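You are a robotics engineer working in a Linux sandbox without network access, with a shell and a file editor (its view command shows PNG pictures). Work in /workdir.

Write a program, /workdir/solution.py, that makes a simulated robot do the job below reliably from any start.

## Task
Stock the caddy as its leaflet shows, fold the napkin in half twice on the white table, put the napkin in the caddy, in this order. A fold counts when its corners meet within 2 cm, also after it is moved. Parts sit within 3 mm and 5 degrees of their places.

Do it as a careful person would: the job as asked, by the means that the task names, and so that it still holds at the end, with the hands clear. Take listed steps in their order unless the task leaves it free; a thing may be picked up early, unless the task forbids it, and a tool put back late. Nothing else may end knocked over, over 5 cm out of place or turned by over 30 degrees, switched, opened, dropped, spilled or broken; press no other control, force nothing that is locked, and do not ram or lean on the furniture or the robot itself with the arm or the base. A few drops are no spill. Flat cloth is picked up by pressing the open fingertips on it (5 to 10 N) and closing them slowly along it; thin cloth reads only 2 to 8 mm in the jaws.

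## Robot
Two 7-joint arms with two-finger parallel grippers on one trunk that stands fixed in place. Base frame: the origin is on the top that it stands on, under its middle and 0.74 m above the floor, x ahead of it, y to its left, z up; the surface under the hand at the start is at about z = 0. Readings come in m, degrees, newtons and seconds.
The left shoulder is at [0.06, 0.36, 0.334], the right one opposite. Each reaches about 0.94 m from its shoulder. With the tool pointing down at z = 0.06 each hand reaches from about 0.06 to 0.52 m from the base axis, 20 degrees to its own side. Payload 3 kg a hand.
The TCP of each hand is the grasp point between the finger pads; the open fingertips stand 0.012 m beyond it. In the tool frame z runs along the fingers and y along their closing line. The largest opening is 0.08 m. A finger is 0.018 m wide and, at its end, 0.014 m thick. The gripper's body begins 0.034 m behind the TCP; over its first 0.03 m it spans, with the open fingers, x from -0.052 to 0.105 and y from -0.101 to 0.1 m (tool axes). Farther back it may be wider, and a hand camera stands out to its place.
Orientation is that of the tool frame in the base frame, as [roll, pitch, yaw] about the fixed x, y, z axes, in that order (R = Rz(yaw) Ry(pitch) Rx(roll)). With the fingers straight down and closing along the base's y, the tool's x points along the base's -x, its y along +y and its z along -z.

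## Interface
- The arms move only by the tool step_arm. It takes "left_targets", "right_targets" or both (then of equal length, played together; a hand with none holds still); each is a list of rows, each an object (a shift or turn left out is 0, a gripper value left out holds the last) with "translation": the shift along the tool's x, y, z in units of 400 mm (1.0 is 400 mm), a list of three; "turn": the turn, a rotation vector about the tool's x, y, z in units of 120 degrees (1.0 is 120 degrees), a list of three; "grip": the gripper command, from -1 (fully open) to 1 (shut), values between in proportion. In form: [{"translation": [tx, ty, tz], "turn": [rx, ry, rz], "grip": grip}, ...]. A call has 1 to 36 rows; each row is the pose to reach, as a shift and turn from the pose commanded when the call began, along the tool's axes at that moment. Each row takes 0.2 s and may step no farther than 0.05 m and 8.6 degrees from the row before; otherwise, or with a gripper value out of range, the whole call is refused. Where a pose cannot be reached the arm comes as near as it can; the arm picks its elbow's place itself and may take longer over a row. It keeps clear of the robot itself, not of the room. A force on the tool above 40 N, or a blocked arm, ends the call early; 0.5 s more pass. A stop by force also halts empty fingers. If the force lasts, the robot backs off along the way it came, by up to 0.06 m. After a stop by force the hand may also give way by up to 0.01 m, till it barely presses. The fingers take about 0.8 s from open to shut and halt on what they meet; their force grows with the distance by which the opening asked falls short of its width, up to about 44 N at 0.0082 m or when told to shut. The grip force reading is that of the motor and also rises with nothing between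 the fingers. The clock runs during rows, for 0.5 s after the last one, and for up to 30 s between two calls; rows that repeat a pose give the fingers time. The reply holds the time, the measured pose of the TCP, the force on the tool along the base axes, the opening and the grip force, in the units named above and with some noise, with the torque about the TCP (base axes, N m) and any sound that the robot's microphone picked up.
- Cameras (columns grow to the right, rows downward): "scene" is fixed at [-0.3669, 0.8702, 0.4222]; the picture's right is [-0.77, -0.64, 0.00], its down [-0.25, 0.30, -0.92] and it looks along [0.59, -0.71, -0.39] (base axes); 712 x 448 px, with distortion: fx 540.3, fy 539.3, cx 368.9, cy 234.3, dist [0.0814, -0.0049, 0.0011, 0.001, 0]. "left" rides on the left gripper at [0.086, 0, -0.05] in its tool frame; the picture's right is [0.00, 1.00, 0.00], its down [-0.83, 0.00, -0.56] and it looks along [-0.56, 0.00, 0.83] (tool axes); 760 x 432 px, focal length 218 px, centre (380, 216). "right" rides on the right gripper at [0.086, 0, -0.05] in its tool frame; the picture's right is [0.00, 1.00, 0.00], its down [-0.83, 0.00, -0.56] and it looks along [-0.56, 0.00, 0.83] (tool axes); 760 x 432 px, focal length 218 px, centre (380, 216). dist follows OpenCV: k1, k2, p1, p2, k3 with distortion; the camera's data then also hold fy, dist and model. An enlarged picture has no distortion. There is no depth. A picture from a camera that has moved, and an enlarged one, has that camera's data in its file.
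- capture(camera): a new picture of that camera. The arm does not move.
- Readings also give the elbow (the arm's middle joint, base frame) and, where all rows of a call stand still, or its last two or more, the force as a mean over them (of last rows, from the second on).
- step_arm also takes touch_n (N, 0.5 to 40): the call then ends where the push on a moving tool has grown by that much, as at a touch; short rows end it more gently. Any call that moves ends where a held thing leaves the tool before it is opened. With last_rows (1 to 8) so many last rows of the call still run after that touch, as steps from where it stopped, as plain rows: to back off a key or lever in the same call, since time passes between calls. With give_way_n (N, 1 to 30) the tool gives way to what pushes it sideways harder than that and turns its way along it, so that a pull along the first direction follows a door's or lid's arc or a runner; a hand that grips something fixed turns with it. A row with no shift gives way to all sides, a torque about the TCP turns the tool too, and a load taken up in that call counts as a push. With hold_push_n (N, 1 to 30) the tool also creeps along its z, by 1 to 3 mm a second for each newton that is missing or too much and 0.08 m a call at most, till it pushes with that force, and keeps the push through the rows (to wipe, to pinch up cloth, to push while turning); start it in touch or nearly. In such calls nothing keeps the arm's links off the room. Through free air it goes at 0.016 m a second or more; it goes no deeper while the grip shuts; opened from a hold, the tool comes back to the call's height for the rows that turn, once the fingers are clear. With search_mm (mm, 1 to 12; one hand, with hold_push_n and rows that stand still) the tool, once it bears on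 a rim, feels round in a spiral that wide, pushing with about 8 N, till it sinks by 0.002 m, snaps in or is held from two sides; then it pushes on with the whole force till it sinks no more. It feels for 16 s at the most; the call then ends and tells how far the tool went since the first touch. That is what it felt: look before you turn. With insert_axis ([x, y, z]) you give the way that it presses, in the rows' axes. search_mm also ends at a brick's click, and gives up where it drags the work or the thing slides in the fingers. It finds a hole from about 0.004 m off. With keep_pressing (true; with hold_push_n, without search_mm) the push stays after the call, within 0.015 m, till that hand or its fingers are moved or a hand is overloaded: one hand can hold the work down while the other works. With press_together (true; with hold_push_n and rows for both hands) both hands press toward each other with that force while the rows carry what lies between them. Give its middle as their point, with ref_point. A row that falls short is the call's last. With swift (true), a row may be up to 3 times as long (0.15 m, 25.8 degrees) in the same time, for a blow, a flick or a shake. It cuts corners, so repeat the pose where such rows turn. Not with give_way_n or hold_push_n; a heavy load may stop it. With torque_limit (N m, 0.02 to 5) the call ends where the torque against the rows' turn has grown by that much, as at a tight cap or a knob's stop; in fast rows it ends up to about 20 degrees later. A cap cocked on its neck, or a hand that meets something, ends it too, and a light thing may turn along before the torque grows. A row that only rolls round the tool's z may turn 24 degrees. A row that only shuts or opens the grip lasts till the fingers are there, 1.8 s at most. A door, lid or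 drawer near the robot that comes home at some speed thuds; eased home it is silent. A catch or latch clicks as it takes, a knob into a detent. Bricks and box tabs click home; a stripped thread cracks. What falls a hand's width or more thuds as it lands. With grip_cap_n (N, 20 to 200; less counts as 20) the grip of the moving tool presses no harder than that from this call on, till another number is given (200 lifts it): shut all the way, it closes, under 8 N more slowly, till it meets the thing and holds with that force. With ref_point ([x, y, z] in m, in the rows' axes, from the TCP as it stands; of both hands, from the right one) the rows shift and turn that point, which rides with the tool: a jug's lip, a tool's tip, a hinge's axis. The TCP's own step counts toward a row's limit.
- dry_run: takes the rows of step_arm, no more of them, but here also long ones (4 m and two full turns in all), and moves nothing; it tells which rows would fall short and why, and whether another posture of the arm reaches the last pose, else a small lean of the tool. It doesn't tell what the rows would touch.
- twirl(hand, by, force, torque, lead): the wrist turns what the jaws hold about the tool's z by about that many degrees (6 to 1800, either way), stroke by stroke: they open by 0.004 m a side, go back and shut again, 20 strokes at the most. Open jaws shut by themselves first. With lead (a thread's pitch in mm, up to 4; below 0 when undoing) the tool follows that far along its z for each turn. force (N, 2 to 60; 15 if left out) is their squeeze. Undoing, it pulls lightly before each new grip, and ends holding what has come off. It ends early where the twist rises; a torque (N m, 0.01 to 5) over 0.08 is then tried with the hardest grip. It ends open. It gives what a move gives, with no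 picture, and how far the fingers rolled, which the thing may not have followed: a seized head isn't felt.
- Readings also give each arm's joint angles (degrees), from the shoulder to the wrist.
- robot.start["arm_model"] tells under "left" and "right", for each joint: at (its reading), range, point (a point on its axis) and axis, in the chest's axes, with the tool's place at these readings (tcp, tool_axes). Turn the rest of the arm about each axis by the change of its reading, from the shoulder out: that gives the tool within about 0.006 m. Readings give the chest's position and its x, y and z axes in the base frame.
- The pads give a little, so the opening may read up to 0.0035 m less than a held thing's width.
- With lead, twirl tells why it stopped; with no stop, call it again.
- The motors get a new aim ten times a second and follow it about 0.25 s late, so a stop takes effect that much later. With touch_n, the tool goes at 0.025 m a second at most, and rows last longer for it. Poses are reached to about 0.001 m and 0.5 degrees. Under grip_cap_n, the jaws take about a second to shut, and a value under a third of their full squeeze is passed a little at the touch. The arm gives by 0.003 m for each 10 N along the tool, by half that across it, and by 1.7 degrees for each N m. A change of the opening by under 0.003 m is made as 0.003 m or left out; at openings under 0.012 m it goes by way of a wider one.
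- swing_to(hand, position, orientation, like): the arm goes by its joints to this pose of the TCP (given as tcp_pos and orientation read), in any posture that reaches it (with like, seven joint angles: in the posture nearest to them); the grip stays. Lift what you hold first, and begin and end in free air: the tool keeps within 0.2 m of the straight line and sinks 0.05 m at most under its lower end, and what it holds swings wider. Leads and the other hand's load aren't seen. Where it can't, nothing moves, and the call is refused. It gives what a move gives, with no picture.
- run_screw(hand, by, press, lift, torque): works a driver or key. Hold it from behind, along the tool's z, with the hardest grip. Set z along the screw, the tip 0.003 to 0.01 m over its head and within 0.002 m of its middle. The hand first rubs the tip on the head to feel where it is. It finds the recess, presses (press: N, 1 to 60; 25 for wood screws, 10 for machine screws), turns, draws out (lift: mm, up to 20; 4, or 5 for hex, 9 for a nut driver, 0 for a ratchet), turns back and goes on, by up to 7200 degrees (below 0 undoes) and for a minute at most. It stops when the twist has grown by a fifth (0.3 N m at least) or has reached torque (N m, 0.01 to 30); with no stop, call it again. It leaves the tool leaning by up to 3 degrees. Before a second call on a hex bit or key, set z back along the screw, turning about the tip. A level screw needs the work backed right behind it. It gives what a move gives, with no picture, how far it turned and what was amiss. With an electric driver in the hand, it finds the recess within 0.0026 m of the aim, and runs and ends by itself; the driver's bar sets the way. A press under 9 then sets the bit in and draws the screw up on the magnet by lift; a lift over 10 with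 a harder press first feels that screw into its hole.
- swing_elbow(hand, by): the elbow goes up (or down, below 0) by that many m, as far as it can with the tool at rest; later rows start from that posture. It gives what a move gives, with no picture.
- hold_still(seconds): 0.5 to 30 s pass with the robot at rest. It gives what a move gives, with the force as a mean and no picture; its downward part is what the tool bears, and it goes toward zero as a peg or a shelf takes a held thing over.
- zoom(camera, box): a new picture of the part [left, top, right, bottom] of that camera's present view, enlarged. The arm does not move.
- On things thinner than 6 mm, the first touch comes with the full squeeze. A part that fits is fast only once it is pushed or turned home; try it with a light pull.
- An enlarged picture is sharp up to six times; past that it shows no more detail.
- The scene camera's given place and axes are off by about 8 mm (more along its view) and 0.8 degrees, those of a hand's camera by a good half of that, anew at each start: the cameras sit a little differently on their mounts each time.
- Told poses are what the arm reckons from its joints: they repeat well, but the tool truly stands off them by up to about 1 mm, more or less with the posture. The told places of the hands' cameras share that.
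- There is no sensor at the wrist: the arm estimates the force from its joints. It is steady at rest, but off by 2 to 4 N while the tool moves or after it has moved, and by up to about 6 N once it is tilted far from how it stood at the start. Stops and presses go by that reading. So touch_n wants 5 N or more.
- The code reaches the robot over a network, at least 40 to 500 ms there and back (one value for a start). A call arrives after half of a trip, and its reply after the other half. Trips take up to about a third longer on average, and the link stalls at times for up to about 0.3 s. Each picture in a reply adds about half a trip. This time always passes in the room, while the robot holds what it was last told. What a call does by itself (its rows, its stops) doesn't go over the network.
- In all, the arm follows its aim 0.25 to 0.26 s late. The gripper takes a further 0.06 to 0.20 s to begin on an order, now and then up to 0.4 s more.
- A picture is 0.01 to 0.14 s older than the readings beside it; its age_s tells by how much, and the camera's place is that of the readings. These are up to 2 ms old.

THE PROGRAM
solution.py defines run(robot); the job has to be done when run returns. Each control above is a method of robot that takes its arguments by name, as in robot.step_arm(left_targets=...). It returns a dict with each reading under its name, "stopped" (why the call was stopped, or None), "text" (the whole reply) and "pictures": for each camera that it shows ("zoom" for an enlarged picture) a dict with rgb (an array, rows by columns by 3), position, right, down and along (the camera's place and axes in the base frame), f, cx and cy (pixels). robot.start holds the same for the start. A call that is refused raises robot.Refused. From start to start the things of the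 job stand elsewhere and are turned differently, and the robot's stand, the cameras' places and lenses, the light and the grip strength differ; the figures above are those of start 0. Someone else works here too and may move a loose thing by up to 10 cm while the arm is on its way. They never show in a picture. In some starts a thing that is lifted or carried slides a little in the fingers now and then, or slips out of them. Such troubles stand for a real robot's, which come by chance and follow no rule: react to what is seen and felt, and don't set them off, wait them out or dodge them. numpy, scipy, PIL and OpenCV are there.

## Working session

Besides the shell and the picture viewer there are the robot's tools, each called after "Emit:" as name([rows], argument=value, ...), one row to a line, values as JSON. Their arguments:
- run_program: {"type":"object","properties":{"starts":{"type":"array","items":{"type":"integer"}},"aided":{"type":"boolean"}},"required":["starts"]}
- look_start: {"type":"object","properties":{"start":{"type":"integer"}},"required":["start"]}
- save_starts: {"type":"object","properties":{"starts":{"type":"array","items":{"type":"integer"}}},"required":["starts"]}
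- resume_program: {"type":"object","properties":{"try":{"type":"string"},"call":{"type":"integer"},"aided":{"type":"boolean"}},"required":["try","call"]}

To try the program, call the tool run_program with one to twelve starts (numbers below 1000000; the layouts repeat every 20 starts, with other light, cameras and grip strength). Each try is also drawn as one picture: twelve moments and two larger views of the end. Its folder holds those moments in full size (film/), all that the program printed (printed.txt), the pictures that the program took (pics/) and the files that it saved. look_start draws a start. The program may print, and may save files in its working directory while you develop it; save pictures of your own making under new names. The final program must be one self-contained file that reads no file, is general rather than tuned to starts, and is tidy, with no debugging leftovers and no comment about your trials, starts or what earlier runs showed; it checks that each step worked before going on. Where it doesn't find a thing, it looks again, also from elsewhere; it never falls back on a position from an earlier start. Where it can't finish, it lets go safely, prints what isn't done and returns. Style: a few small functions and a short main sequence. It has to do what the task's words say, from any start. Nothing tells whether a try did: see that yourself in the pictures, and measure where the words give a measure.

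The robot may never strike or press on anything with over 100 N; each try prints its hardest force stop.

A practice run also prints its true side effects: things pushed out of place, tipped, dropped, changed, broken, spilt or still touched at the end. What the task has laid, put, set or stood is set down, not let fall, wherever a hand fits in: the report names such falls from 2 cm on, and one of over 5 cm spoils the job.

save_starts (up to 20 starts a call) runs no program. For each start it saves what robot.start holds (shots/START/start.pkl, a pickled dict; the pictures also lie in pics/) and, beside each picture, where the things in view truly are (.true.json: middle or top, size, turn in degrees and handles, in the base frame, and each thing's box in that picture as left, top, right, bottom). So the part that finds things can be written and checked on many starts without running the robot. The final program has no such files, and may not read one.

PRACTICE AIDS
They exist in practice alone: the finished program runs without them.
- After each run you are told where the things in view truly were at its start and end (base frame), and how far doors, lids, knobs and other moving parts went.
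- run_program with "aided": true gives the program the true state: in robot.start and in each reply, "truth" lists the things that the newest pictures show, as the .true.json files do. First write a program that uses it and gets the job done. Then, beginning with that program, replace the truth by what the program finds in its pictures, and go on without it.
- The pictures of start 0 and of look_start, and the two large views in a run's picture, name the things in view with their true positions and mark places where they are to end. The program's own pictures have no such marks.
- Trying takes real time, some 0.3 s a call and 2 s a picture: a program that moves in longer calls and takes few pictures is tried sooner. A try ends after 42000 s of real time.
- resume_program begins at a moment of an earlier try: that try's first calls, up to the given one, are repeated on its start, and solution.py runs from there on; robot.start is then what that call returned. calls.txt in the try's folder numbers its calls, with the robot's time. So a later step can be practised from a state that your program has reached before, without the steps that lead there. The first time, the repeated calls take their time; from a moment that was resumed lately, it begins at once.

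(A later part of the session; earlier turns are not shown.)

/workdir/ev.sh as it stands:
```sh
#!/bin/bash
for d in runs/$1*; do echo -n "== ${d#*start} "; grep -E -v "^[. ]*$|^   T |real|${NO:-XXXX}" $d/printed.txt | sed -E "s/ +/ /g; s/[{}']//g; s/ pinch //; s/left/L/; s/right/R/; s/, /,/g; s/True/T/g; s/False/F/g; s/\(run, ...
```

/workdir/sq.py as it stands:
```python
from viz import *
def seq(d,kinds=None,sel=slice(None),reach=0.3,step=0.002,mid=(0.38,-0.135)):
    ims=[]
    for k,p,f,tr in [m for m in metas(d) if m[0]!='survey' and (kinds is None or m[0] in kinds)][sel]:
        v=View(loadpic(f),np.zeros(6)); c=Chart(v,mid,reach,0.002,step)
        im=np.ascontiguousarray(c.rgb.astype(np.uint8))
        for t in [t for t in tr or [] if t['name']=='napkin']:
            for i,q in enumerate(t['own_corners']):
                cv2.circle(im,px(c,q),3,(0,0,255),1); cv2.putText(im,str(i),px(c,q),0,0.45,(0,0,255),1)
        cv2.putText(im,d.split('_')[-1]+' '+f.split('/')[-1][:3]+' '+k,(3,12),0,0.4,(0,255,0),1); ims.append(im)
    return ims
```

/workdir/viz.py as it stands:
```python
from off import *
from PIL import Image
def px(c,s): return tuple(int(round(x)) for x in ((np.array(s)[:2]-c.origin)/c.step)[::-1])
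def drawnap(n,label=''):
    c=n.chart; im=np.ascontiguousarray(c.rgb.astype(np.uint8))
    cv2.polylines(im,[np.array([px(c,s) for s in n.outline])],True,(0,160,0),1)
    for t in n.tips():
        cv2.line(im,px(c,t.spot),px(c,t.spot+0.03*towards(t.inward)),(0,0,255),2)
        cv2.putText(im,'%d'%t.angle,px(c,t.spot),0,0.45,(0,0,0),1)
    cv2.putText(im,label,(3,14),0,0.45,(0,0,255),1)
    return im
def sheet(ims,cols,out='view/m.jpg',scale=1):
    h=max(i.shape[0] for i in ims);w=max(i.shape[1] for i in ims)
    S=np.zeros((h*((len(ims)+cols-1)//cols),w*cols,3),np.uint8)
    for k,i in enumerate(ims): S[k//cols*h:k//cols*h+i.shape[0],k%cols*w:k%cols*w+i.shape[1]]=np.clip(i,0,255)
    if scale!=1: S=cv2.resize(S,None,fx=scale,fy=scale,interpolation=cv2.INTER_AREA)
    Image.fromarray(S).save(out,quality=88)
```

Emit:
run_program(starts=[0,1,2,3,4,5,6,7,8,9,10,11], aided=true)

```text
start 0: the program ran to its end; ended at 119 s after 45 calls; force stops 0; side effects: none; picture: runs/020_start0/film.png
truly, at the start (base frame, m): white salt shaker middle [0.402, -0.447, 0.04], turned 90.0 degrees; black pepper shaker middle [0.402, -0.52, 0.04], turned 90.0 degrees; hot sauce bottle middle [0.402, -0.593, 0.064], turned -90.0 degrees; honey pot middle [0.328, -0.56, 0.031], turned 90.0 degrees; honey pot lid middle [0.328, -0.48, 0.021], turned 90.0 degrees; steel shaker cap middle [0.254, -0.447, 0.014], turned 90.0 degrees; steel shaker cap middle [0.254, -0.52, 0.014], turned 90.0 degrees; black sauce cap middle [0.254, -0.593, 0.015], turned 90.0 degrees; napkin middle [0.411, -0.239, 0.024], its own corners [[0.364, -0.354, 0.004], [0.411, -0.261, 0.001], [0.502, -0.132, 0.001], [0.342, -0.228, 0.006]], 22% lying open; white table top [0.365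, -0.085, 0.0], turned -90.0 degrees; caddy top [0.328, -0.52, 0.006], turned -90.0 degrees; wooden table caddy middle [0.357, -0.52, 0.011], turned -90.0 degrees; leaflet middle [0.659, 0.196, 0.133], turned -97.0 degrees
truly, at the end (base frame, m): white salt shaker middle [0.402, -0.447, 0.04], turned 90.0 degrees; black pepper shaker middle [0.402, -0.52, 0.04], turned 90.0 degrees; hot sauce bottle middle [0.402, -0.593, 0.064], turned -90.0 degrees; honey pot middle [0.328, -0.56, 0.031], turned 90.0 degrees; honey pot lid middle [0.328, -0.48, 0.021], turned 90.0 degrees; steel shaker cap middle [0.254, -0.447, 0.014], turned 90.0 degrees; steel shaker cap middle [0.254, -0.52, 0.014], turned 90.0 degrees; black sauce cap middle [0.254, -0.593, 0.015], turned 90.0 degrees; napkin middle [0.382, -0.108, 0.005], its own corners [[0.525, 0.023, 0.001], [0.266, -0.016, 0.001], [0.396, -0.013, 0.001], [0.472, -0.245, 0.001]], 57% lying open; white table top [0.365, -0.085, 0.0], turned -90.0 degrees; caddy top [0.328, -0.52, 0.006], turned -90.0 degrees; blue shorts middle [0.334, 0.352, 0.04], its own corners (two of the hem, then the upper outer ends) [[0.391, 0.168, 0.034], [0.407, 0.186, 0.042], [0.487, 0.3, 0.033], [0.487, 0.289, 0.042]], the middle of its top edge [0.495, 0.48, 0.048], 33% lying open; folded beige shorts middle [0.346, 0.325, 0.024], turned -89.0 degrees; folded grey shorts middle [0.338, 0.322, 0.008], turned -91.0 degrees; leaflet middle [0.659, 0.196, 0.133], turned -97.0 degrees; wooden table caddy middle [0.357, -0.52, 0.011], turned -90.0 degrees

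start 1: the program ran to its end; ended at 133 s after 51 calls; force stops 0; side effects: none; picture: runs/020_start1/film.png
truly, at the start (base frame, m): white salt shaker middle [0.402, -0.447, 0.04], turned 90.0 degrees; black pepper shaker middle [0.402, -0.52, 0.04], turned 90.0 degrees; hot sauce bottle middle [0.402, -0.593, 0.064], turned -90.0 degrees; honey pot middle [0.328, -0.56, 0.031], turned 90.0 degrees; honey pot lid middle [0.328, -0.48, 0.021], turned 90.0 degrees; steel shaker cap middle [0.254, -0.447, 0.014], turned 90.0 degrees; steel shaker cap middle [0.254, -0.52, 0.014], turned 90.0 degrees; black sauce cap middle [0.254, -0.593, 0.015], turned 90.0 degrees; napkin middle [0.411, -0.239, 0.024], its own corners [[0.364, -0.354, 0.004], [0.411, -0.261, 0.001], [0.502, -0.132, 0.001], [0.342, -0.228, 0.006]], 22% lying open; white table top [0.365, -0.085, 0.0], turned -90.0 degrees; caddy top [0.328, -0.52, 0.006], turned -90.0 degrees; wooden table caddy middle [0.357, -0.52, 0.011], turned -90.0 degrees; leaflet middle [0.632, 0.268, 0.133], turned -95.0 degrees
truly, at the end (base frame, m): white salt shaker middle [0.402, -0.447, 0.04], turned 90.0 degrees; black pepper shaker middle [0.402, -0.52, 0.04], turned 90.0 degrees; hot sauce bottle middle [0.402, -0.593, 0.064], turned -90.0 degrees; honey pot middle [0.328, -0.56, 0.031], turned 90.0 degrees; honey pot lid middle [0.328, -0.48, 0.021], turned 90.0 degrees; steel shaker cap middle [0.254, -0.447, 0.014], turned 90.0 degrees; steel shaker cap middle [0.254, -0.52, 0.014], turned 90.0 degrees; black sauce cap middle [0.254, -0.593, 0.015], turned 90.0 degrees; napkin middle [0.358, 0.016, 0.013], its own corners [[0.226, 0.116, 0.002], [0.331, -0.056, 0.001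], [0.521, -0.045, 0.01], [0.313, 0.014, 0.001]], 29% lying open; white table top [0.365, -0.085, 0.0], turned -90.0 degrees; caddy top [0.328, -0.52, 0.006], turned -90.0 degrees; blue shorts middle [0.334, 0.352, 0.04], its own corners (two of the hem, then the upper outer ends) [[0.391, 0.168, 0.034], [0.407, 0.186, 0.042], [0.487, 0.3, 0.033], [0.487, 0.289, 0.042]], the middle of its top edge [0.495, 0.48, 0.048], 33% lying open; folded beige shorts middle [0.346, 0.325, 0.024], turned -89.0 degrees; folded grey shorts middle [0.338, 0.322, 0.008], turned -91.0 degrees; leaflet middle [0.632, 0.268, 0.133], turned -95.0 degrees; wooden table caddy middle [0.357, -0.52, 0.011], turned -90.0 degrees

start 2: the program ran to its end; ended at 146 s after 45 calls; force stops 0; side effects: none; picture: runs/020_start2/film.png
truly, at the start (base frame, m): white salt shaker middle [0.402, -0.447, 0.04], turned 90.0 degrees; black pepper shaker middle [0.402, -0.52, 0.04], turned 90.0 degrees; hot sauce bottle middle [0.402, -0.593, 0.064], turned -90.0 degrees; honey pot middle [0.328, -0.56, 0.031], turned 90.0 degrees; honey pot lid middle [0.328, -0.48, 0.021], turned 90.0 degrees; steel shaker cap middle [0.254, -0.447, 0.014], turned 90.0 degrees; steel shaker cap middle [0.254, -0.52, 0.014], turned 90.0 degrees; black sauce cap middle [0.254, -0.593, 0.015], turned 90.0 degrees; napkin middle [0.411, -0.239, 0.024], its own corners [[0.364, -0.354, 0.004], [0.411, -0.261, 0.001], [0.502, -0.132, 0.001], [0.342, -0.228, 0.006]], 22% lying open; white table top [0.365, -0.085, 0.0], turned -90.0 degrees; caddy top [0.328, -0.52, 0.006], turned -90.0 degrees; wooden table caddy middle [0.357, -0.52, 0.011], turned -90.0 degrees; leaflet middle [0.632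, 0.228, 0.133], turned -94.0 degrees
truly, at the end (base frame, m): white salt shaker middle [0.402, -0.447, 0.04], turned 90.0 degrees; black pepper shaker middle [0.402, -0.52, 0.04], turned 90.0 degrees; hot sauce bottle middle [0.402, -0.593, 0.064], turned -90.0 degrees; honey pot middle [0.328, -0.56, 0.031], turned 90.0 degrees; honey pot lid middle [0.328, -0.48, 0.021], turned 90.0 degrees; steel shaker cap middle [0.254, -0.447, 0.014], turned 90.0 degrees; steel shaker cap middle [0.254, -0.52, 0.014], turned 90.0 degrees; black sauce cap middle [0.254, -0.593, 0.015], turned 90.0 degrees; napkin middle [0.398, -0.136, 0.006], its own corners [[0.191, -0.048, 0.001], [0.47, -0.05, 0.004], [0.472, -0.255, 0.001], [0.465, -0.059, 0.002]], 44% lying open; white table top [0.365, -0.085, 0.0], turned -90.0 degrees; caddy top [0.328, -0.52, 0.006], turned -90.0 degrees; blue shorts middle [0.334, 0.352, 0.04], its own corners (two of the hem, then the upper outer ends) [[0.391, 0.168, 0.034], [0.407, 0.186, 0.042], [0.487, 0.3, 0.033], [0.487, 0.289, 0.042]], the middle of its top edge [0.495, 0.48, 0.048], 33% lying open; folded beige shorts middle [0.346, 0.325, 0.024], turned -89.0 degrees; folded grey shorts middle [0.338, 0.322, 0.008], turned -91.0 degrees; leaflet middle [0.632, 0.228, 0.133], turned -94.0 degrees; wooden table caddy middle [0.357, -0.52, 0.011], turned -90.0 degrees

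start 3: the program ran to its end; ended at 132 s after 51 calls; force stops 0; side effects: none; picture: runs/020_start3/film.png
truly, at the start (base frame, m): white salt shaker middle [0.402, -0.447, 0.04], turned 90.0 degrees; black pepper shaker middle [0.402, -0.52, 0.04], turned 90.0 degrees; hot sauce bottle middle [0.402, -0.593, 0.064], turned -90.0 degrees; honey pot middle [0.328, -0.56, 0.031], turned 90.0 degrees; honey pot lid middle [0.328, -0.48, 0.021], turned 90.0 degrees; steel shaker cap middle [0.254, -0.447, 0.014], turned 90.0 degrees; steel shaker cap middle [0.254, -0.52, 0.014], turned 90.0 degrees; black sauce cap middle [0.254, -0.593, 0.015], turned 90.0 degrees; napkin middle [0.411, -0.239, 0.024], its own corners [[0.363, -0.354, 0.004], [0.411, -0.261, 0.001], [0.502, -0.132, 0.001], [0.342, -0.228, 0.006]], 22% lying open; white table top [0.365, -0.085, 0.0], turned -90.0 degrees; caddy top [0.328, -0.52, 0.006], turned -90.0 degrees; wooden table caddy middle [0.357, -0.52, 0.011], turned -90.0 degrees; leaflet middle [0.643, 0.222, 0.133], turned -90.0 degrees
truly, at the end (base frame, m): white salt shaker middle [0.402, -0.447, 0.04], turned 90.0 degrees; black pepper shaker middle [0.402, -0.52, 0.04], turned 90.0 degrees; hot sauce bottle middle [0.402, -0.593, 0.064], turned -90.0 degrees; honey pot middle [0.328, -0.56, 0.031], turned 90.0 degrees; honey pot lid middle [0.328, -0.48, 0.021], turned 90.0 degrees; steel shaker cap middle [0.254, -0.447, 0.014], turned 90.0 degrees; steel shaker cap middle [0.254, -0.52, 0.014], turned 90.0 degrees; black sauce cap middle [0.254, -0.593, 0.015], turned 90.0 degrees; napkin middle [0.363, -0.129, 0.008], its own corners [[0.4, -0.046, 0.001], [0.477, -0.222, 0.027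], [0.516, -0.019, 0.008], [0.205, -0.042, 0.006]], 52% lying open; white table top [0.365, -0.085, 0.0], turned -90.0 degrees; caddy top [0.328, -0.52, 0.006], turned -90.0 degrees; blue shorts middle [0.334, 0.352, 0.04], its own corners (two of the hem, then the upper outer ends) [[0.391, 0.168, 0.034], [0.407, 0.186, 0.042], [0.487, 0.3, 0.033], [0.487, 0.289, 0.042]], the middle of its top edge [0.495, 0.479, 0.048], 33% lying open; folded beige shorts middle [0.346, 0.325, 0.024], turned -89.0 degrees; folded grey shorts middle [0.338, 0.322, 0.008], turned -91.0 degrees; leaflet middle [0.643, 0.222, 0.133], turned -90.0 degrees; wooden table caddy middle [0.357, -0.52, 0.011], turned -90.0 degrees

start 4: the program ran to its end; ended at 123 s after 45 calls; force stops 0; side effects: none; picture: runs/020_start4/film.png
truly, at the start (base frame, m): white salt shaker middle [0.402, -0.447, 0.04], turned 90.0 degrees; black pepper shaker middle [0.402, -0.52, 0.04], turned 90.0 degrees; hot sauce bottle middle [0.402, -0.593, 0.064], turned -90.0 degrees; honey pot middle [0.328, -0.56, 0.031], turned 90.0 degrees; honey pot lid middle [0.328, -0.48, 0.021], turned 90.0 degrees; steel shaker cap middle [0.254, -0.447, 0.014], turned 90.0 degrees; steel shaker cap middle [0.254, -0.52, 0.014], turned 90.0 degrees; black sauce cap middle [0.254, -0.593, 0.015], turned 90.0 degrees; napkin middle [0.411, -0.239, 0.024], its own corners [[0.364, -0.354, 0.004], [0.411, -0.261, 0.001], [0.502, -0.132, 0.001], [0.342, -0.228, 0.006]], 22% lying open; white table top [0.365, -0.085, 0.0], turned -90.0 degrees; caddy top [0.328, -0.52, 0.006], turned -90.0 degrees; wooden table caddy middle [0.357, -0.52, 0.011], turned -90.0 degrees; leaflet middle [0.649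, 0.197, 0.133], turned -92.0 degrees
truly, at the end (base frame, m): white salt shaker middle [0.402, -0.447, 0.04], turned 90.0 degrees; black pepper shaker middle [0.402, -0.52, 0.04], turned 90.0 degrees; hot sauce bottle middle [0.402, -0.593, 0.064], turned -90.0 degrees; honey pot middle [0.328, -0.56, 0.031], turned 90.0 degrees; honey pot lid middle [0.328, -0.48, 0.021], turned 90.0 degrees; steel shaker cap middle [0.254, -0.447, 0.014], turned 90.0 degrees; steel shaker cap middle [0.254, -0.52, 0.014], turned 90.0 degrees; black sauce cap middle [0.254, -0.593, 0.015], turned 90.0 degrees; napkin middle [0.4, -0.124, 0.003], its own corners [[0.242, -0.051, 0.002], [0.431, 0.006, 0.001], [0.576, -0.252, 0.001], [0.504, -0.089, 0.002]], 59% lying open; white table top [0.365, -0.085, 0.0], turned -90.0 degrees; caddy top [0.328, -0.52, 0.006], turned -90.0 degrees; blue shorts middle [0.334, 0.352, 0.04], its own corners (two of the hem, then the upper outer ends) [[0.391, 0.168, 0.034], [0.407, 0.186, 0.042], [0.487, 0.3, 0.033], [0.487, 0.289, 0.042]], the middle of its top edge [0.495, 0.48, 0.048], 33% lying open; folded beige shorts middle [0.346, 0.325, 0.024], turned -89.0 degrees; folded grey shorts middle [0.338, 0.322, 0.008], turned -91.0 degrees; leaflet middle [0.649, 0.197, 0.133], turned -92.0 degrees; wooden table caddy middle [0.357, -0.52, 0.011], turned -90.0 degrees

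start 5: the program ran to its end; ended at 170 s after 67 calls; force stops 0; side effects: none; picture: runs/020_start5/film.png
truly, at the start (base frame, m): white salt shaker middle [0.402, -0.447, 0.04], turned 90.0 degrees; black pepper shaker middle [0.402, -0.52, 0.04], turned 90.0 degrees; hot sauce bottle middle [0.402, -0.593, 0.064], turned -90.0 degrees; honey pot middle [0.328, -0.56, 0.031], turned 90.0 degrees; honey pot lid middle [0.328, -0.48, 0.021], turned 90.0 degrees; steel shaker cap middle [0.254, -0.447, 0.014], turned 90.0 degrees; steel shaker cap middle [0.254, -0.52, 0.014], turned 90.0 degrees; black sauce cap middle [0.254, -0.593, 0.015], turned 90.0 degrees; napkin middle [0.411, -0.239, 0.024], its own corners [[0.364, -0.354, 0.004], [0.411, -0.261, 0.001], [0.502, -0.132, 0.001], [0.342, -0.228, 0.006]], 22% lying open; white table top [0.365, -0.085, 0.0], turned -90.0 degrees; caddy top [0.328, -0.52, 0.006], turned -90.0 degrees; wooden table caddy middle [0.357, -0.52, 0.011], turned -90.0 degrees; leaflet middle [0.651, 0.173, 0.133], turned -89.0 degrees
truly, at the end (base frame, m): white salt shaker middle [0.402, -0.447, 0.04], turned 90.0 degrees; black pepper shaker middle [0.402, -0.52, 0.04], turned 90.0 degrees; hot sauce bottle middle [0.402, -0.593, 0.064], turned -90.0 degrees; honey pot middle [0.328, -0.56, 0.031], turned 90.0 degrees; honey pot lid middle [0.328, -0.48, 0.021], turned 90.0 degrees; steel shaker cap middle [0.254, -0.447, 0.014], turned 90.0 degrees; steel shaker cap middle [0.254, -0.52, 0.014], turned 90.0 degrees; black sauce cap middle [0.254, -0.593, 0.015], turned 90.0 degrees; napkin middle [0.372, -0.125, 0.004], its own corners [[0.18, -0.004, 0.001], [0.505, -0.034, 0.001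], [0.506, -0.297, 0.017], [0.385, -0.045, 0.001]], 54% lying open; white table top [0.365, -0.085, 0.0], turned -90.0 degrees; caddy top [0.328, -0.52, 0.006], turned -90.0 degrees; blue shorts middle [0.334, 0.352, 0.04], its own corners (two of the hem, then the upper outer ends) [[0.391, 0.168, 0.034], [0.407, 0.186, 0.042], [0.487, 0.3, 0.033], [0.487, 0.289, 0.042]], the middle of its top edge [0.495, 0.48, 0.048], 33% lying open; folded beige shorts middle [0.346, 0.325, 0.024], turned -89.0 degrees; folded grey shorts middle [0.338, 0.322, 0.008], turned -91.0 degrees; leaflet middle [0.651, 0.173, 0.133], turned -89.0 degrees; wooden table caddy middle [0.357, -0.52, 0.011], turned -90.0 degrees

start 6: the program ran to its end; ended at 131 s after 54 calls; force stops 1, the hardest at 52 N; side effects: none; picture: runs/020_start6/film.png
truly, at the start (base frame, m): white salt shaker middle [0.402, -0.447, 0.04], turned 90.0 degrees; black pepper shaker middle [0.402, -0.52, 0.04], turned 90.0 degrees; hot sauce bottle middle [0.402, -0.593, 0.064], turned -90.0 degrees; honey pot middle [0.328, -0.56, 0.031], turned 90.0 degrees; honey pot lid middle [0.328, -0.48, 0.021], turned 90.0 degrees; steel shaker cap middle [0.254, -0.447, 0.014], turned 90.0 degrees; steel shaker cap middle [0.254, -0.52, 0.014], turned 90.0 degrees; black sauce cap middle [0.254, -0.593, 0.015], turned 90.0 degrees; napkin middle [0.411, -0.239, 0.024], its own corners [[0.364, -0.354, 0.004], [0.411, -0.261, 0.001], [0.502, -0.132, 0.001], [0.342, -0.228, 0.006]], 22% lying open; white table top [0.365, -0.085, 0.0], turned -90.0 degrees; caddy top [0.328, -0.52, 0.006], turned -90.0 degrees; wooden table caddy middle [0.357, -0.52, 0.011], turned -90.0 degrees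; leaflet middle [0.67, 0.295, 0.133], turned -87.0 degrees
truly, at the end (base frame, m): white salt shaker middle [0.402, -0.447, 0.04], turned 90.0 degrees; black pepper shaker middle [0.402, -0.52, 0.04], turned 90.0 degrees; hot sauce bottle middle [0.402, -0.593, 0.064], turned -90.0 degrees; honey pot middle [0.328, -0.56, 0.031], turned 90.0 degrees; honey pot lid middle [0.328, -0.48, 0.021], turned 90.0 degrees; steel shaker cap middle [0.254, -0.447, 0.014], turned 90.0 degrees; steel shaker cap middle [0.254, -0.52, 0.014], turned 90.0 degrees; black sauce cap middle [0.254, -0.593, 0.015], turned 90.0 degrees; napkin middle [0.344, 0.012, 0.021], its own corners [[0.346, 0.065, 0.014], [0.486, -0.045, 0.004], [0.356, -0.105, 0.015], [0.369, 0.053, 0.017]], 24% lying open; white table top [0.365, -0.085, 0.0], turned -90.0 degrees; caddy top [0.328, -0.52, 0.006], turned -90.0 degrees; blue shorts middle [0.334, 0.352, 0.04], its own corners (two of the hem, then the upper outer ends) [[0.391, 0.168, 0.034], [0.407, 0.186, 0.042], [0.487, 0.3, 0.033], [0.487, 0.289, 0.042]], the middle of its top edge [0.495, 0.48, 0.048], 33% lying open; folded beige shorts middle [0.346, 0.325, 0.024], turned -89.0 degrees; folded grey shorts middle [0.338, 0.322, 0.008], turned -91.0 degrees; leaflet middle [0.67, 0.295, 0.133], turned -87.0 degrees; wooden table caddy middle [0.357, -0.52, 0.011], turned -90.0 degrees

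start 7: the program ran to its end; ended at 124 s after 44 calls; force stops 0; side effects: none; picture: runs/020_start7/film.png
truly, at the start (base frame, m): white salt shaker middle [0.402, -0.447, 0.04], turned 90.0 degrees; black pepper shaker middle [0.402, -0.52, 0.04], turned 90.0 degrees; hot sauce bottle middle [0.402, -0.593, 0.064], turned -90.0 degrees; honey pot middle [0.328, -0.56, 0.031], turned 90.0 degrees; honey pot lid middle [0.328, -0.48, 0.021], turned 90.0 degrees; steel shaker cap middle [0.254, -0.447, 0.014], turned 90.0 degrees; steel shaker cap middle [0.254, -0.52, 0.014], turned 90.0 degrees; black sauce cap middle [0.254, -0.593, 0.015], turned 90.0 degrees; napkin middle [0.411, -0.239, 0.024], its own corners [[0.364, -0.354, 0.004], [0.411, -0.261, 0.001], [0.502, -0.132, 0.001], [0.342, -0.228, 0.006]], 22% lying open; white table top [0.365, -0.085, 0.0], turned -90.0 degrees; caddy top [0.328, -0.52, 0.006], turned -90.0 degrees; wooden table caddy middle [0.357, -0.52, 0.011], turned -90.0 degrees; leaflet middle [0.639, 0.263, 0.133], turned -93.0 degrees
truly, at the end (base frame, m): white salt shaker middle [0.402, -0.447, 0.04], turned 90.0 degrees; black pepper shaker middle [0.402, -0.52, 0.04], turned 90.0 degrees; hot sauce bottle middle [0.402, -0.593, 0.064], turned -90.0 degrees; honey pot middle [0.328, -0.56, 0.031], turned 90.0 degrees; honey pot lid middle [0.328, -0.48, 0.021], turned 90.0 degrees; steel shaker cap middle [0.254, -0.447, 0.014], turned 90.0 degrees; steel shaker cap middle [0.254, -0.52, 0.014], turned 90.0 degrees; black sauce cap middle [0.254, -0.593, 0.015], turned 90.0 degrees; napkin middle [0.391, -0.05, 0.01], its own corners [[0.276, 0.127, 0.001], [0.432, -0.064, 0.001],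 [0.548, -0.125, 0.006], [0.43, -0.145, 0.011]], 31% lying open; white table top [0.365, -0.085, 0.0], turned -90.0 degrees; caddy top [0.328, -0.52, 0.006], turned -90.0 degrees; blue shorts middle [0.334, 0.352, 0.04], its own corners (two of the hem, then the upper outer ends) [[0.391, 0.168, 0.034], [0.407, 0.186, 0.042], [0.487, 0.3, 0.033], [0.487, 0.289, 0.042]], the middle of its top edge [0.495, 0.48, 0.048], 33% lying open; folded beige shorts middle [0.346, 0.325, 0.024], turned -89.0 degrees; folded grey shorts middle [0.338, 0.322, 0.008], turned -91.0 degrees; leaflet middle [0.639, 0.263, 0.133], turned -93.0 degrees; wooden table caddy middle [0.357, -0.52, 0.011], turned -90.0 degrees

start 8: the program ran to its end; ended at 159 s after 68 calls; force stops 0; side effects: none; picture: runs/020_start8/film.png
truly, at the start (base frame, m): white salt shaker middle [0.402, -0.447, 0.04], turned 90.0 degrees; black pepper shaker middle [0.402, -0.52, 0.04], turned 90.0 degrees; hot sauce bottle middle [0.402, -0.593, 0.064], turned -90.0 degrees; honey pot middle [0.328, -0.56, 0.031], turned 90.0 degrees; honey pot lid middle [0.328, -0.48, 0.021], turned 90.0 degrees; steel shaker cap middle [0.254, -0.447, 0.014], turned 90.0 degrees; black sauce cap middle [0.254, -0.593, 0.015], turned 90.0 degrees; napkin middle [0.411, -0.239, 0.024], its own corners [[0.364, -0.354, 0.004], [0.411, -0.261, 0.001], [0.502, -0.132, 0.001], [0.342, -0.228, 0.006]], 22% lying open; white table top [0.365, -0.085, 0.0], turned -90.0 degrees; caddy top [0.328, -0.52, 0.006], turned -90.0 degrees; wooden table caddy middle [0.357, -0.52, 0.011], turned -90.0 degrees; leaflet middle [0.66, 0.186, 0.133], turned -88.0 degrees
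truly, at the end (base frame, m): white salt shaker middle [0.402, -0.447, 0.04], turned 90.0 degrees; black pepper shaker middle [0.402, -0.52, 0.04], turned 90.0 degrees; hot sauce bottle middle [0.402, -0.593, 0.064], turned -90.0 degrees; honey pot middle [0.328, -0.56, 0.031], turned 90.0 degrees; honey pot lid middle [0.328, -0.48, 0.021], turned 90.0 degrees; steel shaker cap middle [0.254, -0.447, 0.014], turned 90.0 degrees; steel shaker cap middle [0.254, -0.52, 0.014], turned 90.0 degrees; black sauce cap middle [0.254, -0.593, 0.015], turned 90.0 degrees; napkin middle [0.314, 0.059, 0.015], its own corners [[0.326, 0.039, 0.001], [0.254, 0.062, 0.001], [0.44, -0.063, 0.007], [0.371, 0.0, 0.001]], 25% lying open; white table top [0.365, -0.085, 0.0], turned -90.0 degrees; caddy top [0.328, -0.52, 0.006], turned -90.0 degrees; folded beige shorts middle [0.346, 0.325, 0.024], turned -89.0 degrees; blue shorts middle [0.334, 0.352, 0.04], its own corners (two of the hem, then the upper outer ends) [[0.391, 0.168, 0.034], [0.407, 0.186, 0.042], [0.487, 0.3, 0.033], [0.487, 0.289, 0.042]], the middle of its top edge [0.495, 0.48, 0.048], 33% lying open; leaflet middle [0.66, 0.186, 0.133], turned -88.0 degrees; folded grey shorts middle [0.338, 0.322, 0.008], turned -91.0 degrees

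start 9: the program ran to its end; ended at 152 s after 67 calls; force stops 0; side effects: none; picture: runs/020_start9/film.png
truly, at the start (base frame, m): white salt shaker middle [0.402, -0.447, 0.04], turned 90.0 degrees; black pepper shaker middle [0.402, -0.52, 0.04], turned 90.0 degrees; hot sauce bottle middle [0.402, -0.593, 0.064], turned -90.0 degrees; honey pot middle [0.328, -0.56, 0.031], turned 90.0 degrees; honey pot lid middle [0.328, -0.48, 0.021], turned 90.0 degrees; steel shaker cap middle [0.254, -0.447, 0.014], turned 90.0 degrees; steel shaker cap middle [0.254, -0.52, 0.014], turned 90.0 degrees; napkin middle [0.411, -0.239, 0.024], its own corners [[0.364, -0.354, 0.004], [0.411, -0.261, 0.001], [0.502, -0.132, 0.001], [0.342, -0.228, 0.006]], 22% lying open; white table top [0.365, -0.085, 0.0], turned -90.0 degrees; caddy top [0.328, -0.52, 0.006], turned -90.0 degrees; wooden table caddy middle [0.357, -0.52, 0.011], turned -90.0 degrees; leaflet middle [0.626, 0.28, 0.133], turned -89.0 degrees
truly, at the end (base frame, m): white salt shaker middle [0.402, -0.447, 0.04], turned 90.0 degrees; black pepper shaker middle [0.402, -0.52, 0.04], turned 90.0 degrees; hot sauce bottle middle [0.402, -0.593, 0.064], turned -90.0 degrees; honey pot middle [0.328, -0.56, 0.031], turned 90.0 degrees; honey pot lid middle [0.328, -0.48, 0.021], turned 90.0 degrees; steel shaker cap middle [0.254, -0.447, 0.014], turned 90.0 degrees; steel shaker cap middle [0.254, -0.52, 0.014], turned 90.0 degrees; black sauce cap middle [0.254, -0.593, 0.015], turned 90.0 degrees; napkin middle [0.394, -0.048, 0.011], its own corners [[0.545, -0.156, 0.013], [0.417, -0.041, 0.01], [0.256, 0.131, 0.001], [0.42, -0.103, 0.001]], 38% lying open; white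 table top [0.365, -0.085, 0.0], turned -90.0 degrees; caddy top [0.328, -0.52, 0.006], turned -90.0 degrees; blue shorts middle [0.334, 0.352, 0.04], its own corners (two of the hem, then the upper outer ends) [[0.391, 0.168, 0.034], [0.407, 0.186, 0.042], [0.487, 0.3, 0.033], [0.487, 0.289, 0.042]], the middle of its top edge [0.495, 0.48, 0.048], 33% lying open; folded beige shorts middle [0.346, 0.325, 0.024], turned -89.0 degrees; folded grey shorts middle [0.338, 0.322, 0.008], turned -91.0 degrees; leaflet middle [0.626, 0.28, 0.133], turned -89.0 degrees; wooden table caddy middle [0.357, -0.52, 0.011], turned -90.0 degrees

start 10: the program ran to its end; ended at 156 s after 56 calls; force stops 0; side effects: none; picture: runs/020_start10/film.png
truly, at the start (base frame, m): white salt shaker middle [0.402, -0.447, 0.04], turned 90.0 degrees; black pepper shaker middle [0.402, -0.52, 0.04], turned 90.0 degrees; hot sauce bottle middle [0.402, -0.593, 0.064], turned -90.0 degrees; honey pot middle [0.328, -0.56, 0.031], turned 90.0 degrees; honey pot lid middle [0.328, -0.48, 0.021], turned 90.0 degrees; steel shaker cap middle [0.254, -0.447, 0.014], turned 90.0 degrees; steel shaker cap middle [0.254, -0.52, 0.014], turned 90.0 degrees; black sauce cap middle [0.254, -0.593, 0.015], turned 90.0 degrees; napkin middle [0.411, -0.239, 0.024], its own corners [[0.364, -0.354, 0.004], [0.411, -0.261, 0.001], [0.502, -0.132, 0.001], [0.342, -0.228, 0.006]], 22% lying open; white table top [0.365, -0.085, 0.0], turned -90.0 degrees; caddy top [0.328, -0.52, 0.006], turned -90.0 degrees; wooden table caddy middle [0.357, -0.52, 0.011], turned -90.0 degrees
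truly, at the end (base frame, m): white salt shaker middle [0.402, -0.447, 0.04], turned 90.0 degrees; black pepper shaker middle [0.402, -0.52, 0.04], turned 90.0 degrees; hot sauce bottle middle [0.402, -0.593, 0.064], turned -90.0 degrees; honey pot middle [0.328, -0.56, 0.031], turned 90.0 degrees; honey pot lid middle [0.328, -0.48, 0.021], turned 90.0 degrees; steel shaker cap middle [0.254, -0.447, 0.014], turned 90.0 degrees; steel shaker cap middle [0.254, -0.52, 0.014], turned 90.0 degrees; black sauce cap middle [0.254, -0.593, 0.015], turned 90.0 degrees; napkin middle [0.384, -0.08, 0.017], its own corners [[0.413, 0.009, 0.005], [0.481, -0.187, 0.001], [0.458, 0.019, 0.007], [0.304, -0.059, 0.001]], 28% lying open; white table top [0.365, -0.085, 0.0], turned -90.0 degrees; caddy top [0.328, -0.52, 0.006], turned -90.0 degrees; blue shorts middle [0.334, 0.352, 0.04], its own corners (two of the hem, then the upper outer ends) [[0.391, 0.168, 0.034], [0.407, 0.186, 0.042], [0.487, 0.3, 0.033], [0.487, 0.289, 0.042]], the middle of its top edge [0.495, 0.48, 0.048], 33% lying open; folded beige shorts middle [0.346, 0.325, 0.024], turned -89.0 degrees; folded grey shorts middle [0.338, 0.322, 0.008], turned -91.0 degrees; leaflet middle [0.64, 0.301, 0.133], turned -91.0 degrees; wooden table caddy middle [0.357, -0.52, 0.011], turned -90.0 degrees

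start 11: the program ran to its end; ended at 164 s after 69 calls; force stops 0; side effects: none; picture: runs/020_start11/film.png
truly, at the start (base frame, m): white salt shaker middle [0.402, -0.447, 0.04], turned 90.0 degrees; black pepper shaker middle [0.402, -0.52, 0.04], turned 90.0 degrees; hot sauce bottle middle [0.402, -0.593, 0.064], turned -90.0 degrees; honey pot middle [0.328, -0.56, 0.031], turned 90.0 degrees; honey pot lid middle [0.328, -0.48, 0.021], turned 90.0 degrees; steel shaker cap middle [0.254, -0.447, 0.014], turned 90.0 degrees; steel shaker cap middle [0.254, -0.52, 0.014], turned 90.0 degrees; black sauce cap middle [0.254, -0.593, 0.015], turned 90.0 degrees; napkin middle [0.411, -0.239, 0.024], its own corners [[0.364, -0.354, 0.004], [0.411, -0.261, 0.001], [0.502, -0.132, 0.001], [0.342, -0.228, 0.006]], 22% lying open; white table top [0.365, -0.085, 0.0], turned -90.0 degrees; caddy top [0.328, -0.52, 0.006], turned -90.0 degrees; wooden table caddy middle [0.357, -0.52, 0.011], turned -90.0 degrees; leaflet middle [0.65, 0.236, 0.133], turned -101.0 degrees
truly, at the end (base frame, m): white salt shaker middle [0.402, -0.447, 0.04], turned 90.0 degrees; black pepper shaker middle [0.402, -0.52, 0.04], turned 90.0 degrees; hot sauce bottle middle [0.402, -0.593, 0.064], turned -90.0 degrees; honey pot middle [0.328, -0.56, 0.031], turned 90.0 degrees; honey pot lid middle [0.328, -0.48, 0.021], turned 90.0 degrees; steel shaker cap middle [0.254, -0.447, 0.014], turned 90.0 degrees; steel shaker cap middle [0.254, -0.52, 0.014], turned 90.0 degrees; black sauce cap middle [0.254, -0.593, 0.015], turned 90.0 degrees; napkin middle [0.359, -0.133, 0.01], its own corners [[0.511, -0.171, 0.012], [0.456, -0.059, 0.001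], [0.293, -0.052, 0.003], [0.347, -0.018, 0.001]], 38% lying open; white table top [0.365, -0.085, 0.0], turned -90.0 degrees; caddy top [0.328, -0.52, 0.006], turned -90.0 degrees; blue shorts middle [0.334, 0.352, 0.04], its own corners (two of the hem, then the upper outer ends) [[0.391, 0.168, 0.034], [0.407, 0.186, 0.042], [0.487, 0.3, 0.033], [0.487, 0.289, 0.042]], the middle of its top edge [0.495, 0.48, 0.048], 33% lying open; folded beige shorts middle [0.346, 0.325, 0.024], turned -89.0 degrees; folded grey shorts middle [0.338, 0.322, 0.008], turned -91.0 degrees; leaflet middle [0.65, 0.236, 0.133], turned -101.0 degrees; wooden table caddy middle [0.357, -0.52, 0.011], turned -90.0 degrees
```

```bash
cd /workdir; grep -h MOUNT runs/020*/printed.txt; NO='PARAM|search|MOUNT|EXC' X=520 ./ev.sh 020; cat > /tmp/a.py <<'E'
from sq import *
ims=[]
for s in range(12):
    q=seq(f'runs/020_start{s}',sel=slice(1,4),reach=0.25,step=0.0019,mid=(0.39,-0.11))
    ims+=q+[q[0]*0]*(3-len(q))
sheet(ims,6)
E
rm -f view/m.jpg; python3 - < /tmp/a.py
```

```text
MOUNT 10 [-0.00187, 0.00508, -0.00901, -0.00423, -0.00326, -0.00097]
MOUNT 11 [-0.00053, 0.00044, 0.00325, -0.00139, 0.00224, 0.00067]
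MOUNT 8 [-0.00114, 0.00196, -0.00497, -0.00146, 0.00287, 0.00224]
MOUNT 9 [0.00373, 0.00048, -0.00663, 0.00049, -0.00075, -3e-05]
== 0  tip [90,-77] 0.41 [80,104];(L,[51,-66],-155,0.002) 18 ; tip [61,-100] 0.14 [92,100];(R,[44,-47],73,0.0018) 43 ; tip [138,-168] 0.39 [48,92]; tip [138,157] 0.34 [84,104];(L,[99,137],-44,0.0022) 74 ; tip [75,-82] 0.12 [84,72];(R,[39,-52],110,0.0022) 103 ;

== 1  tip [90,-78] 0.41 [80,104];(L,[51,-68],-155,0.0024) 19 ; tip [134,-76] 0.23 [120,80];(R,[64,-36],108,0.0036) 45 ; tip [-16,-163] 0.28 [88,100];(L,[25,-155],-243,0.0054) 80 ; tip [164,-21] 0.14 [84,72];! napkin cannot be pinched where it lies; tip [19,97] 0.17 [104,92];(L,[58,108],55,0.0) 124 ;! miss;

== 10  tip [89,-77] 0.39 [80,108];(L,[50,-67],-155,0.0022) 45 ; tip [110,-29] 0.41 [92,92];(R,[99,24],37,0.0018) 74 ; tip [153,15] 0.27 [136,128]; tip [-114,72] 0.16 [72,88];(L,[-74,38],-115,0.0022) 109 ; tip [34,-12] 0.28 [76,120];(R,[92,46],167,0.002) 137 ;TROUBLE a move ended early: out of reach;

== 11  tip [92,-75] 0.40 [84,104];(L,[54,-66],-154,0.002) 40 ; tip [82,-95] -0.06 [88,96];(R,[54,-54],90,0.002) 65 ; tip [-15,-161] 0.29 [172,116];(L,[-6,-112],-124,0.0096) 91 ;! L arm cannot make a move safely; tip [168,-147] 0.11 [92,108];(L,[132,-165],-114,0.0132) 123 ; tip [24,-54] -0.02 [68,116];(R,[79,-2],163,0.002) 148 ;

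== 2  tip [90,-75] 0.41 [80,104];(L,[51,-65],-155,0.0022) 22 ; tip [12,-95] 0.06 [72,84];(R,[57,-79],130,0.0022) 58 ; tip [69,-218] 0.34 [92,124];(L,[76,-175],-171,0.0022) 93 ; tip [57,-102] -0.04 [72,80];(R,[26,-73],103,0.0065) 126 ;

== 3  tip [88,-78] 0.40 [80,104];(L,[50,-68],-155,0.0023) 19 ; tip [154,-82] 0.26 [68,76];! napkin cannot be pinched where it lies; tip [155,-82] 0.29 [72,72]; tip [-6,-50] 0.25 [136,108];(L,[9,-10],42,0.0018) 60 ; tip [107,-57] 0.26 [76,72];(R,[88,-20],86,0.0021) 88 ; tip [175,0] 0.39 [139,100]; tip [-15,183] 0.06 [120,72];(L,[-28,144],-68,0.0) 122 ;! miss;

== 4  tip [90,-77] 0.41 [80,104];(L,[51,-66],-155,0.0023) 19 ; tip [157,-111] 0.37 [172,112];(R,[51,-77],114,0.0021) 46 ; tip [92,-205] 0.36 [112,152];(L,[96,-158],-170,0.0023) 78 ; tip [-25,-80] 0.27 [100,92];(R,[27,-56],150,0.0118) 106 ;

== 5  tip [89,-79] 0.41 [80,104];(L,[51,-68],-156,0.0023) 21 ; tip [91,-88] 0.19 [108,72];(R,[42,-38],100,0.002) 45 ; tip [162,-145] 0.22 [188,88];(L,[121,-123],-222,0.0) 74 ;! miss; tip [-27,-152] 0.16 [96,164];(L,[-5,-119],-83,0.0) 101 ;! miss; tip [165,-147] 0.25 [132,92];(L,[122,-127],-219,0.002) 124 ; tip [64,-112] 0.08 [80,100];(R,[81,-68],25,0.0036) 154 ;

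== 6  tip [90,-78] 0.41 [80,104];(L,[51,-68],-155,0.0022) 18 ; tip [141,-64] 0.14 [72,80];! napkin cannot be pinched where it lies; tip [57,260] 0.14 [52,167]; tip [143,-63] 0.14 [72,80]; tip [19,-35] 0.11 [72,72];(L,[63,-34],-72,0.0032) 55 ; tip [103,-28] -0.04 [104,124];TROUBLE a move ended early: stopped in row 1 (L hand): the force on the tool passed its limit at 52 N (the readings are from after the stop) (hand on the other arm); tip [50,298] 0.20 [108,128]; tip [-27,218] 0.06 [120,80];(L,[-9,181],-121,0.0019) 109 

== 7  tip [89,-76] 0.41 [80,104];(L,[50,-67],-154,0.0021) 21 ; tip [99,-106] 0.39 [44,76];(R,[98,-64],82,0.0016) 51 ; tip [124,-197] 0.40 [136,139];(L,[119,-153],-156,0.0023) 80 ; tip [124,-100] 0.15 [96,100];(R,[102,-41],44,0.0) 114 ;! miss;

== 8  tip [89,-77] 0.41 [80,104];(L,[50,-67],-155,0.0021) 42 ; tip [85,-103] 0.29 [92,76];(R,[55,-57],92,0.0021) 68 ; hem [126,-58] [-95,185] [F,T]; tip [121,-61] 0.29 [92,156];(L,[85,-39],-101,0.0021) 95 ; tip [137,-27] 0.01 [100,100];! napkin cannot be pinched where it lies; tip [59,270] 0.10 [92,164]; tip [137,-27] 0.01 [100,148]; tip [157,136] -0.03 [80,132];(L,[118,126],-126,0.0035) 127 ; tip [44,40] -0.01 [72,112];(R,[107,79],149,0.0024) 155 ;TROUBLE a move ended early: out of reach;

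== 9  tip [90,-78] 0.41 [80,104];(L,[51,-68],-155,0.002) 41 ; tip [47,-95] 0.25 [100,76];(R,[36,-35],58,0.002) 64 ; tip [159,21] 0.33 [180,199]; tip [18,-189] 0.23 [84,36];(L,[14,-147],-120,0.0022) 93 ;! L arm cannot make a move safely; tip [162,11] 0.35 [167,199]; tip [-94,146] 0.12 [84,72];(L,[-73,112],-17,0.0022) 120 ; tip [101,-127] 0.01 [36,72];(R,[98,-68],76,0.0) 144 ;! miss;
```

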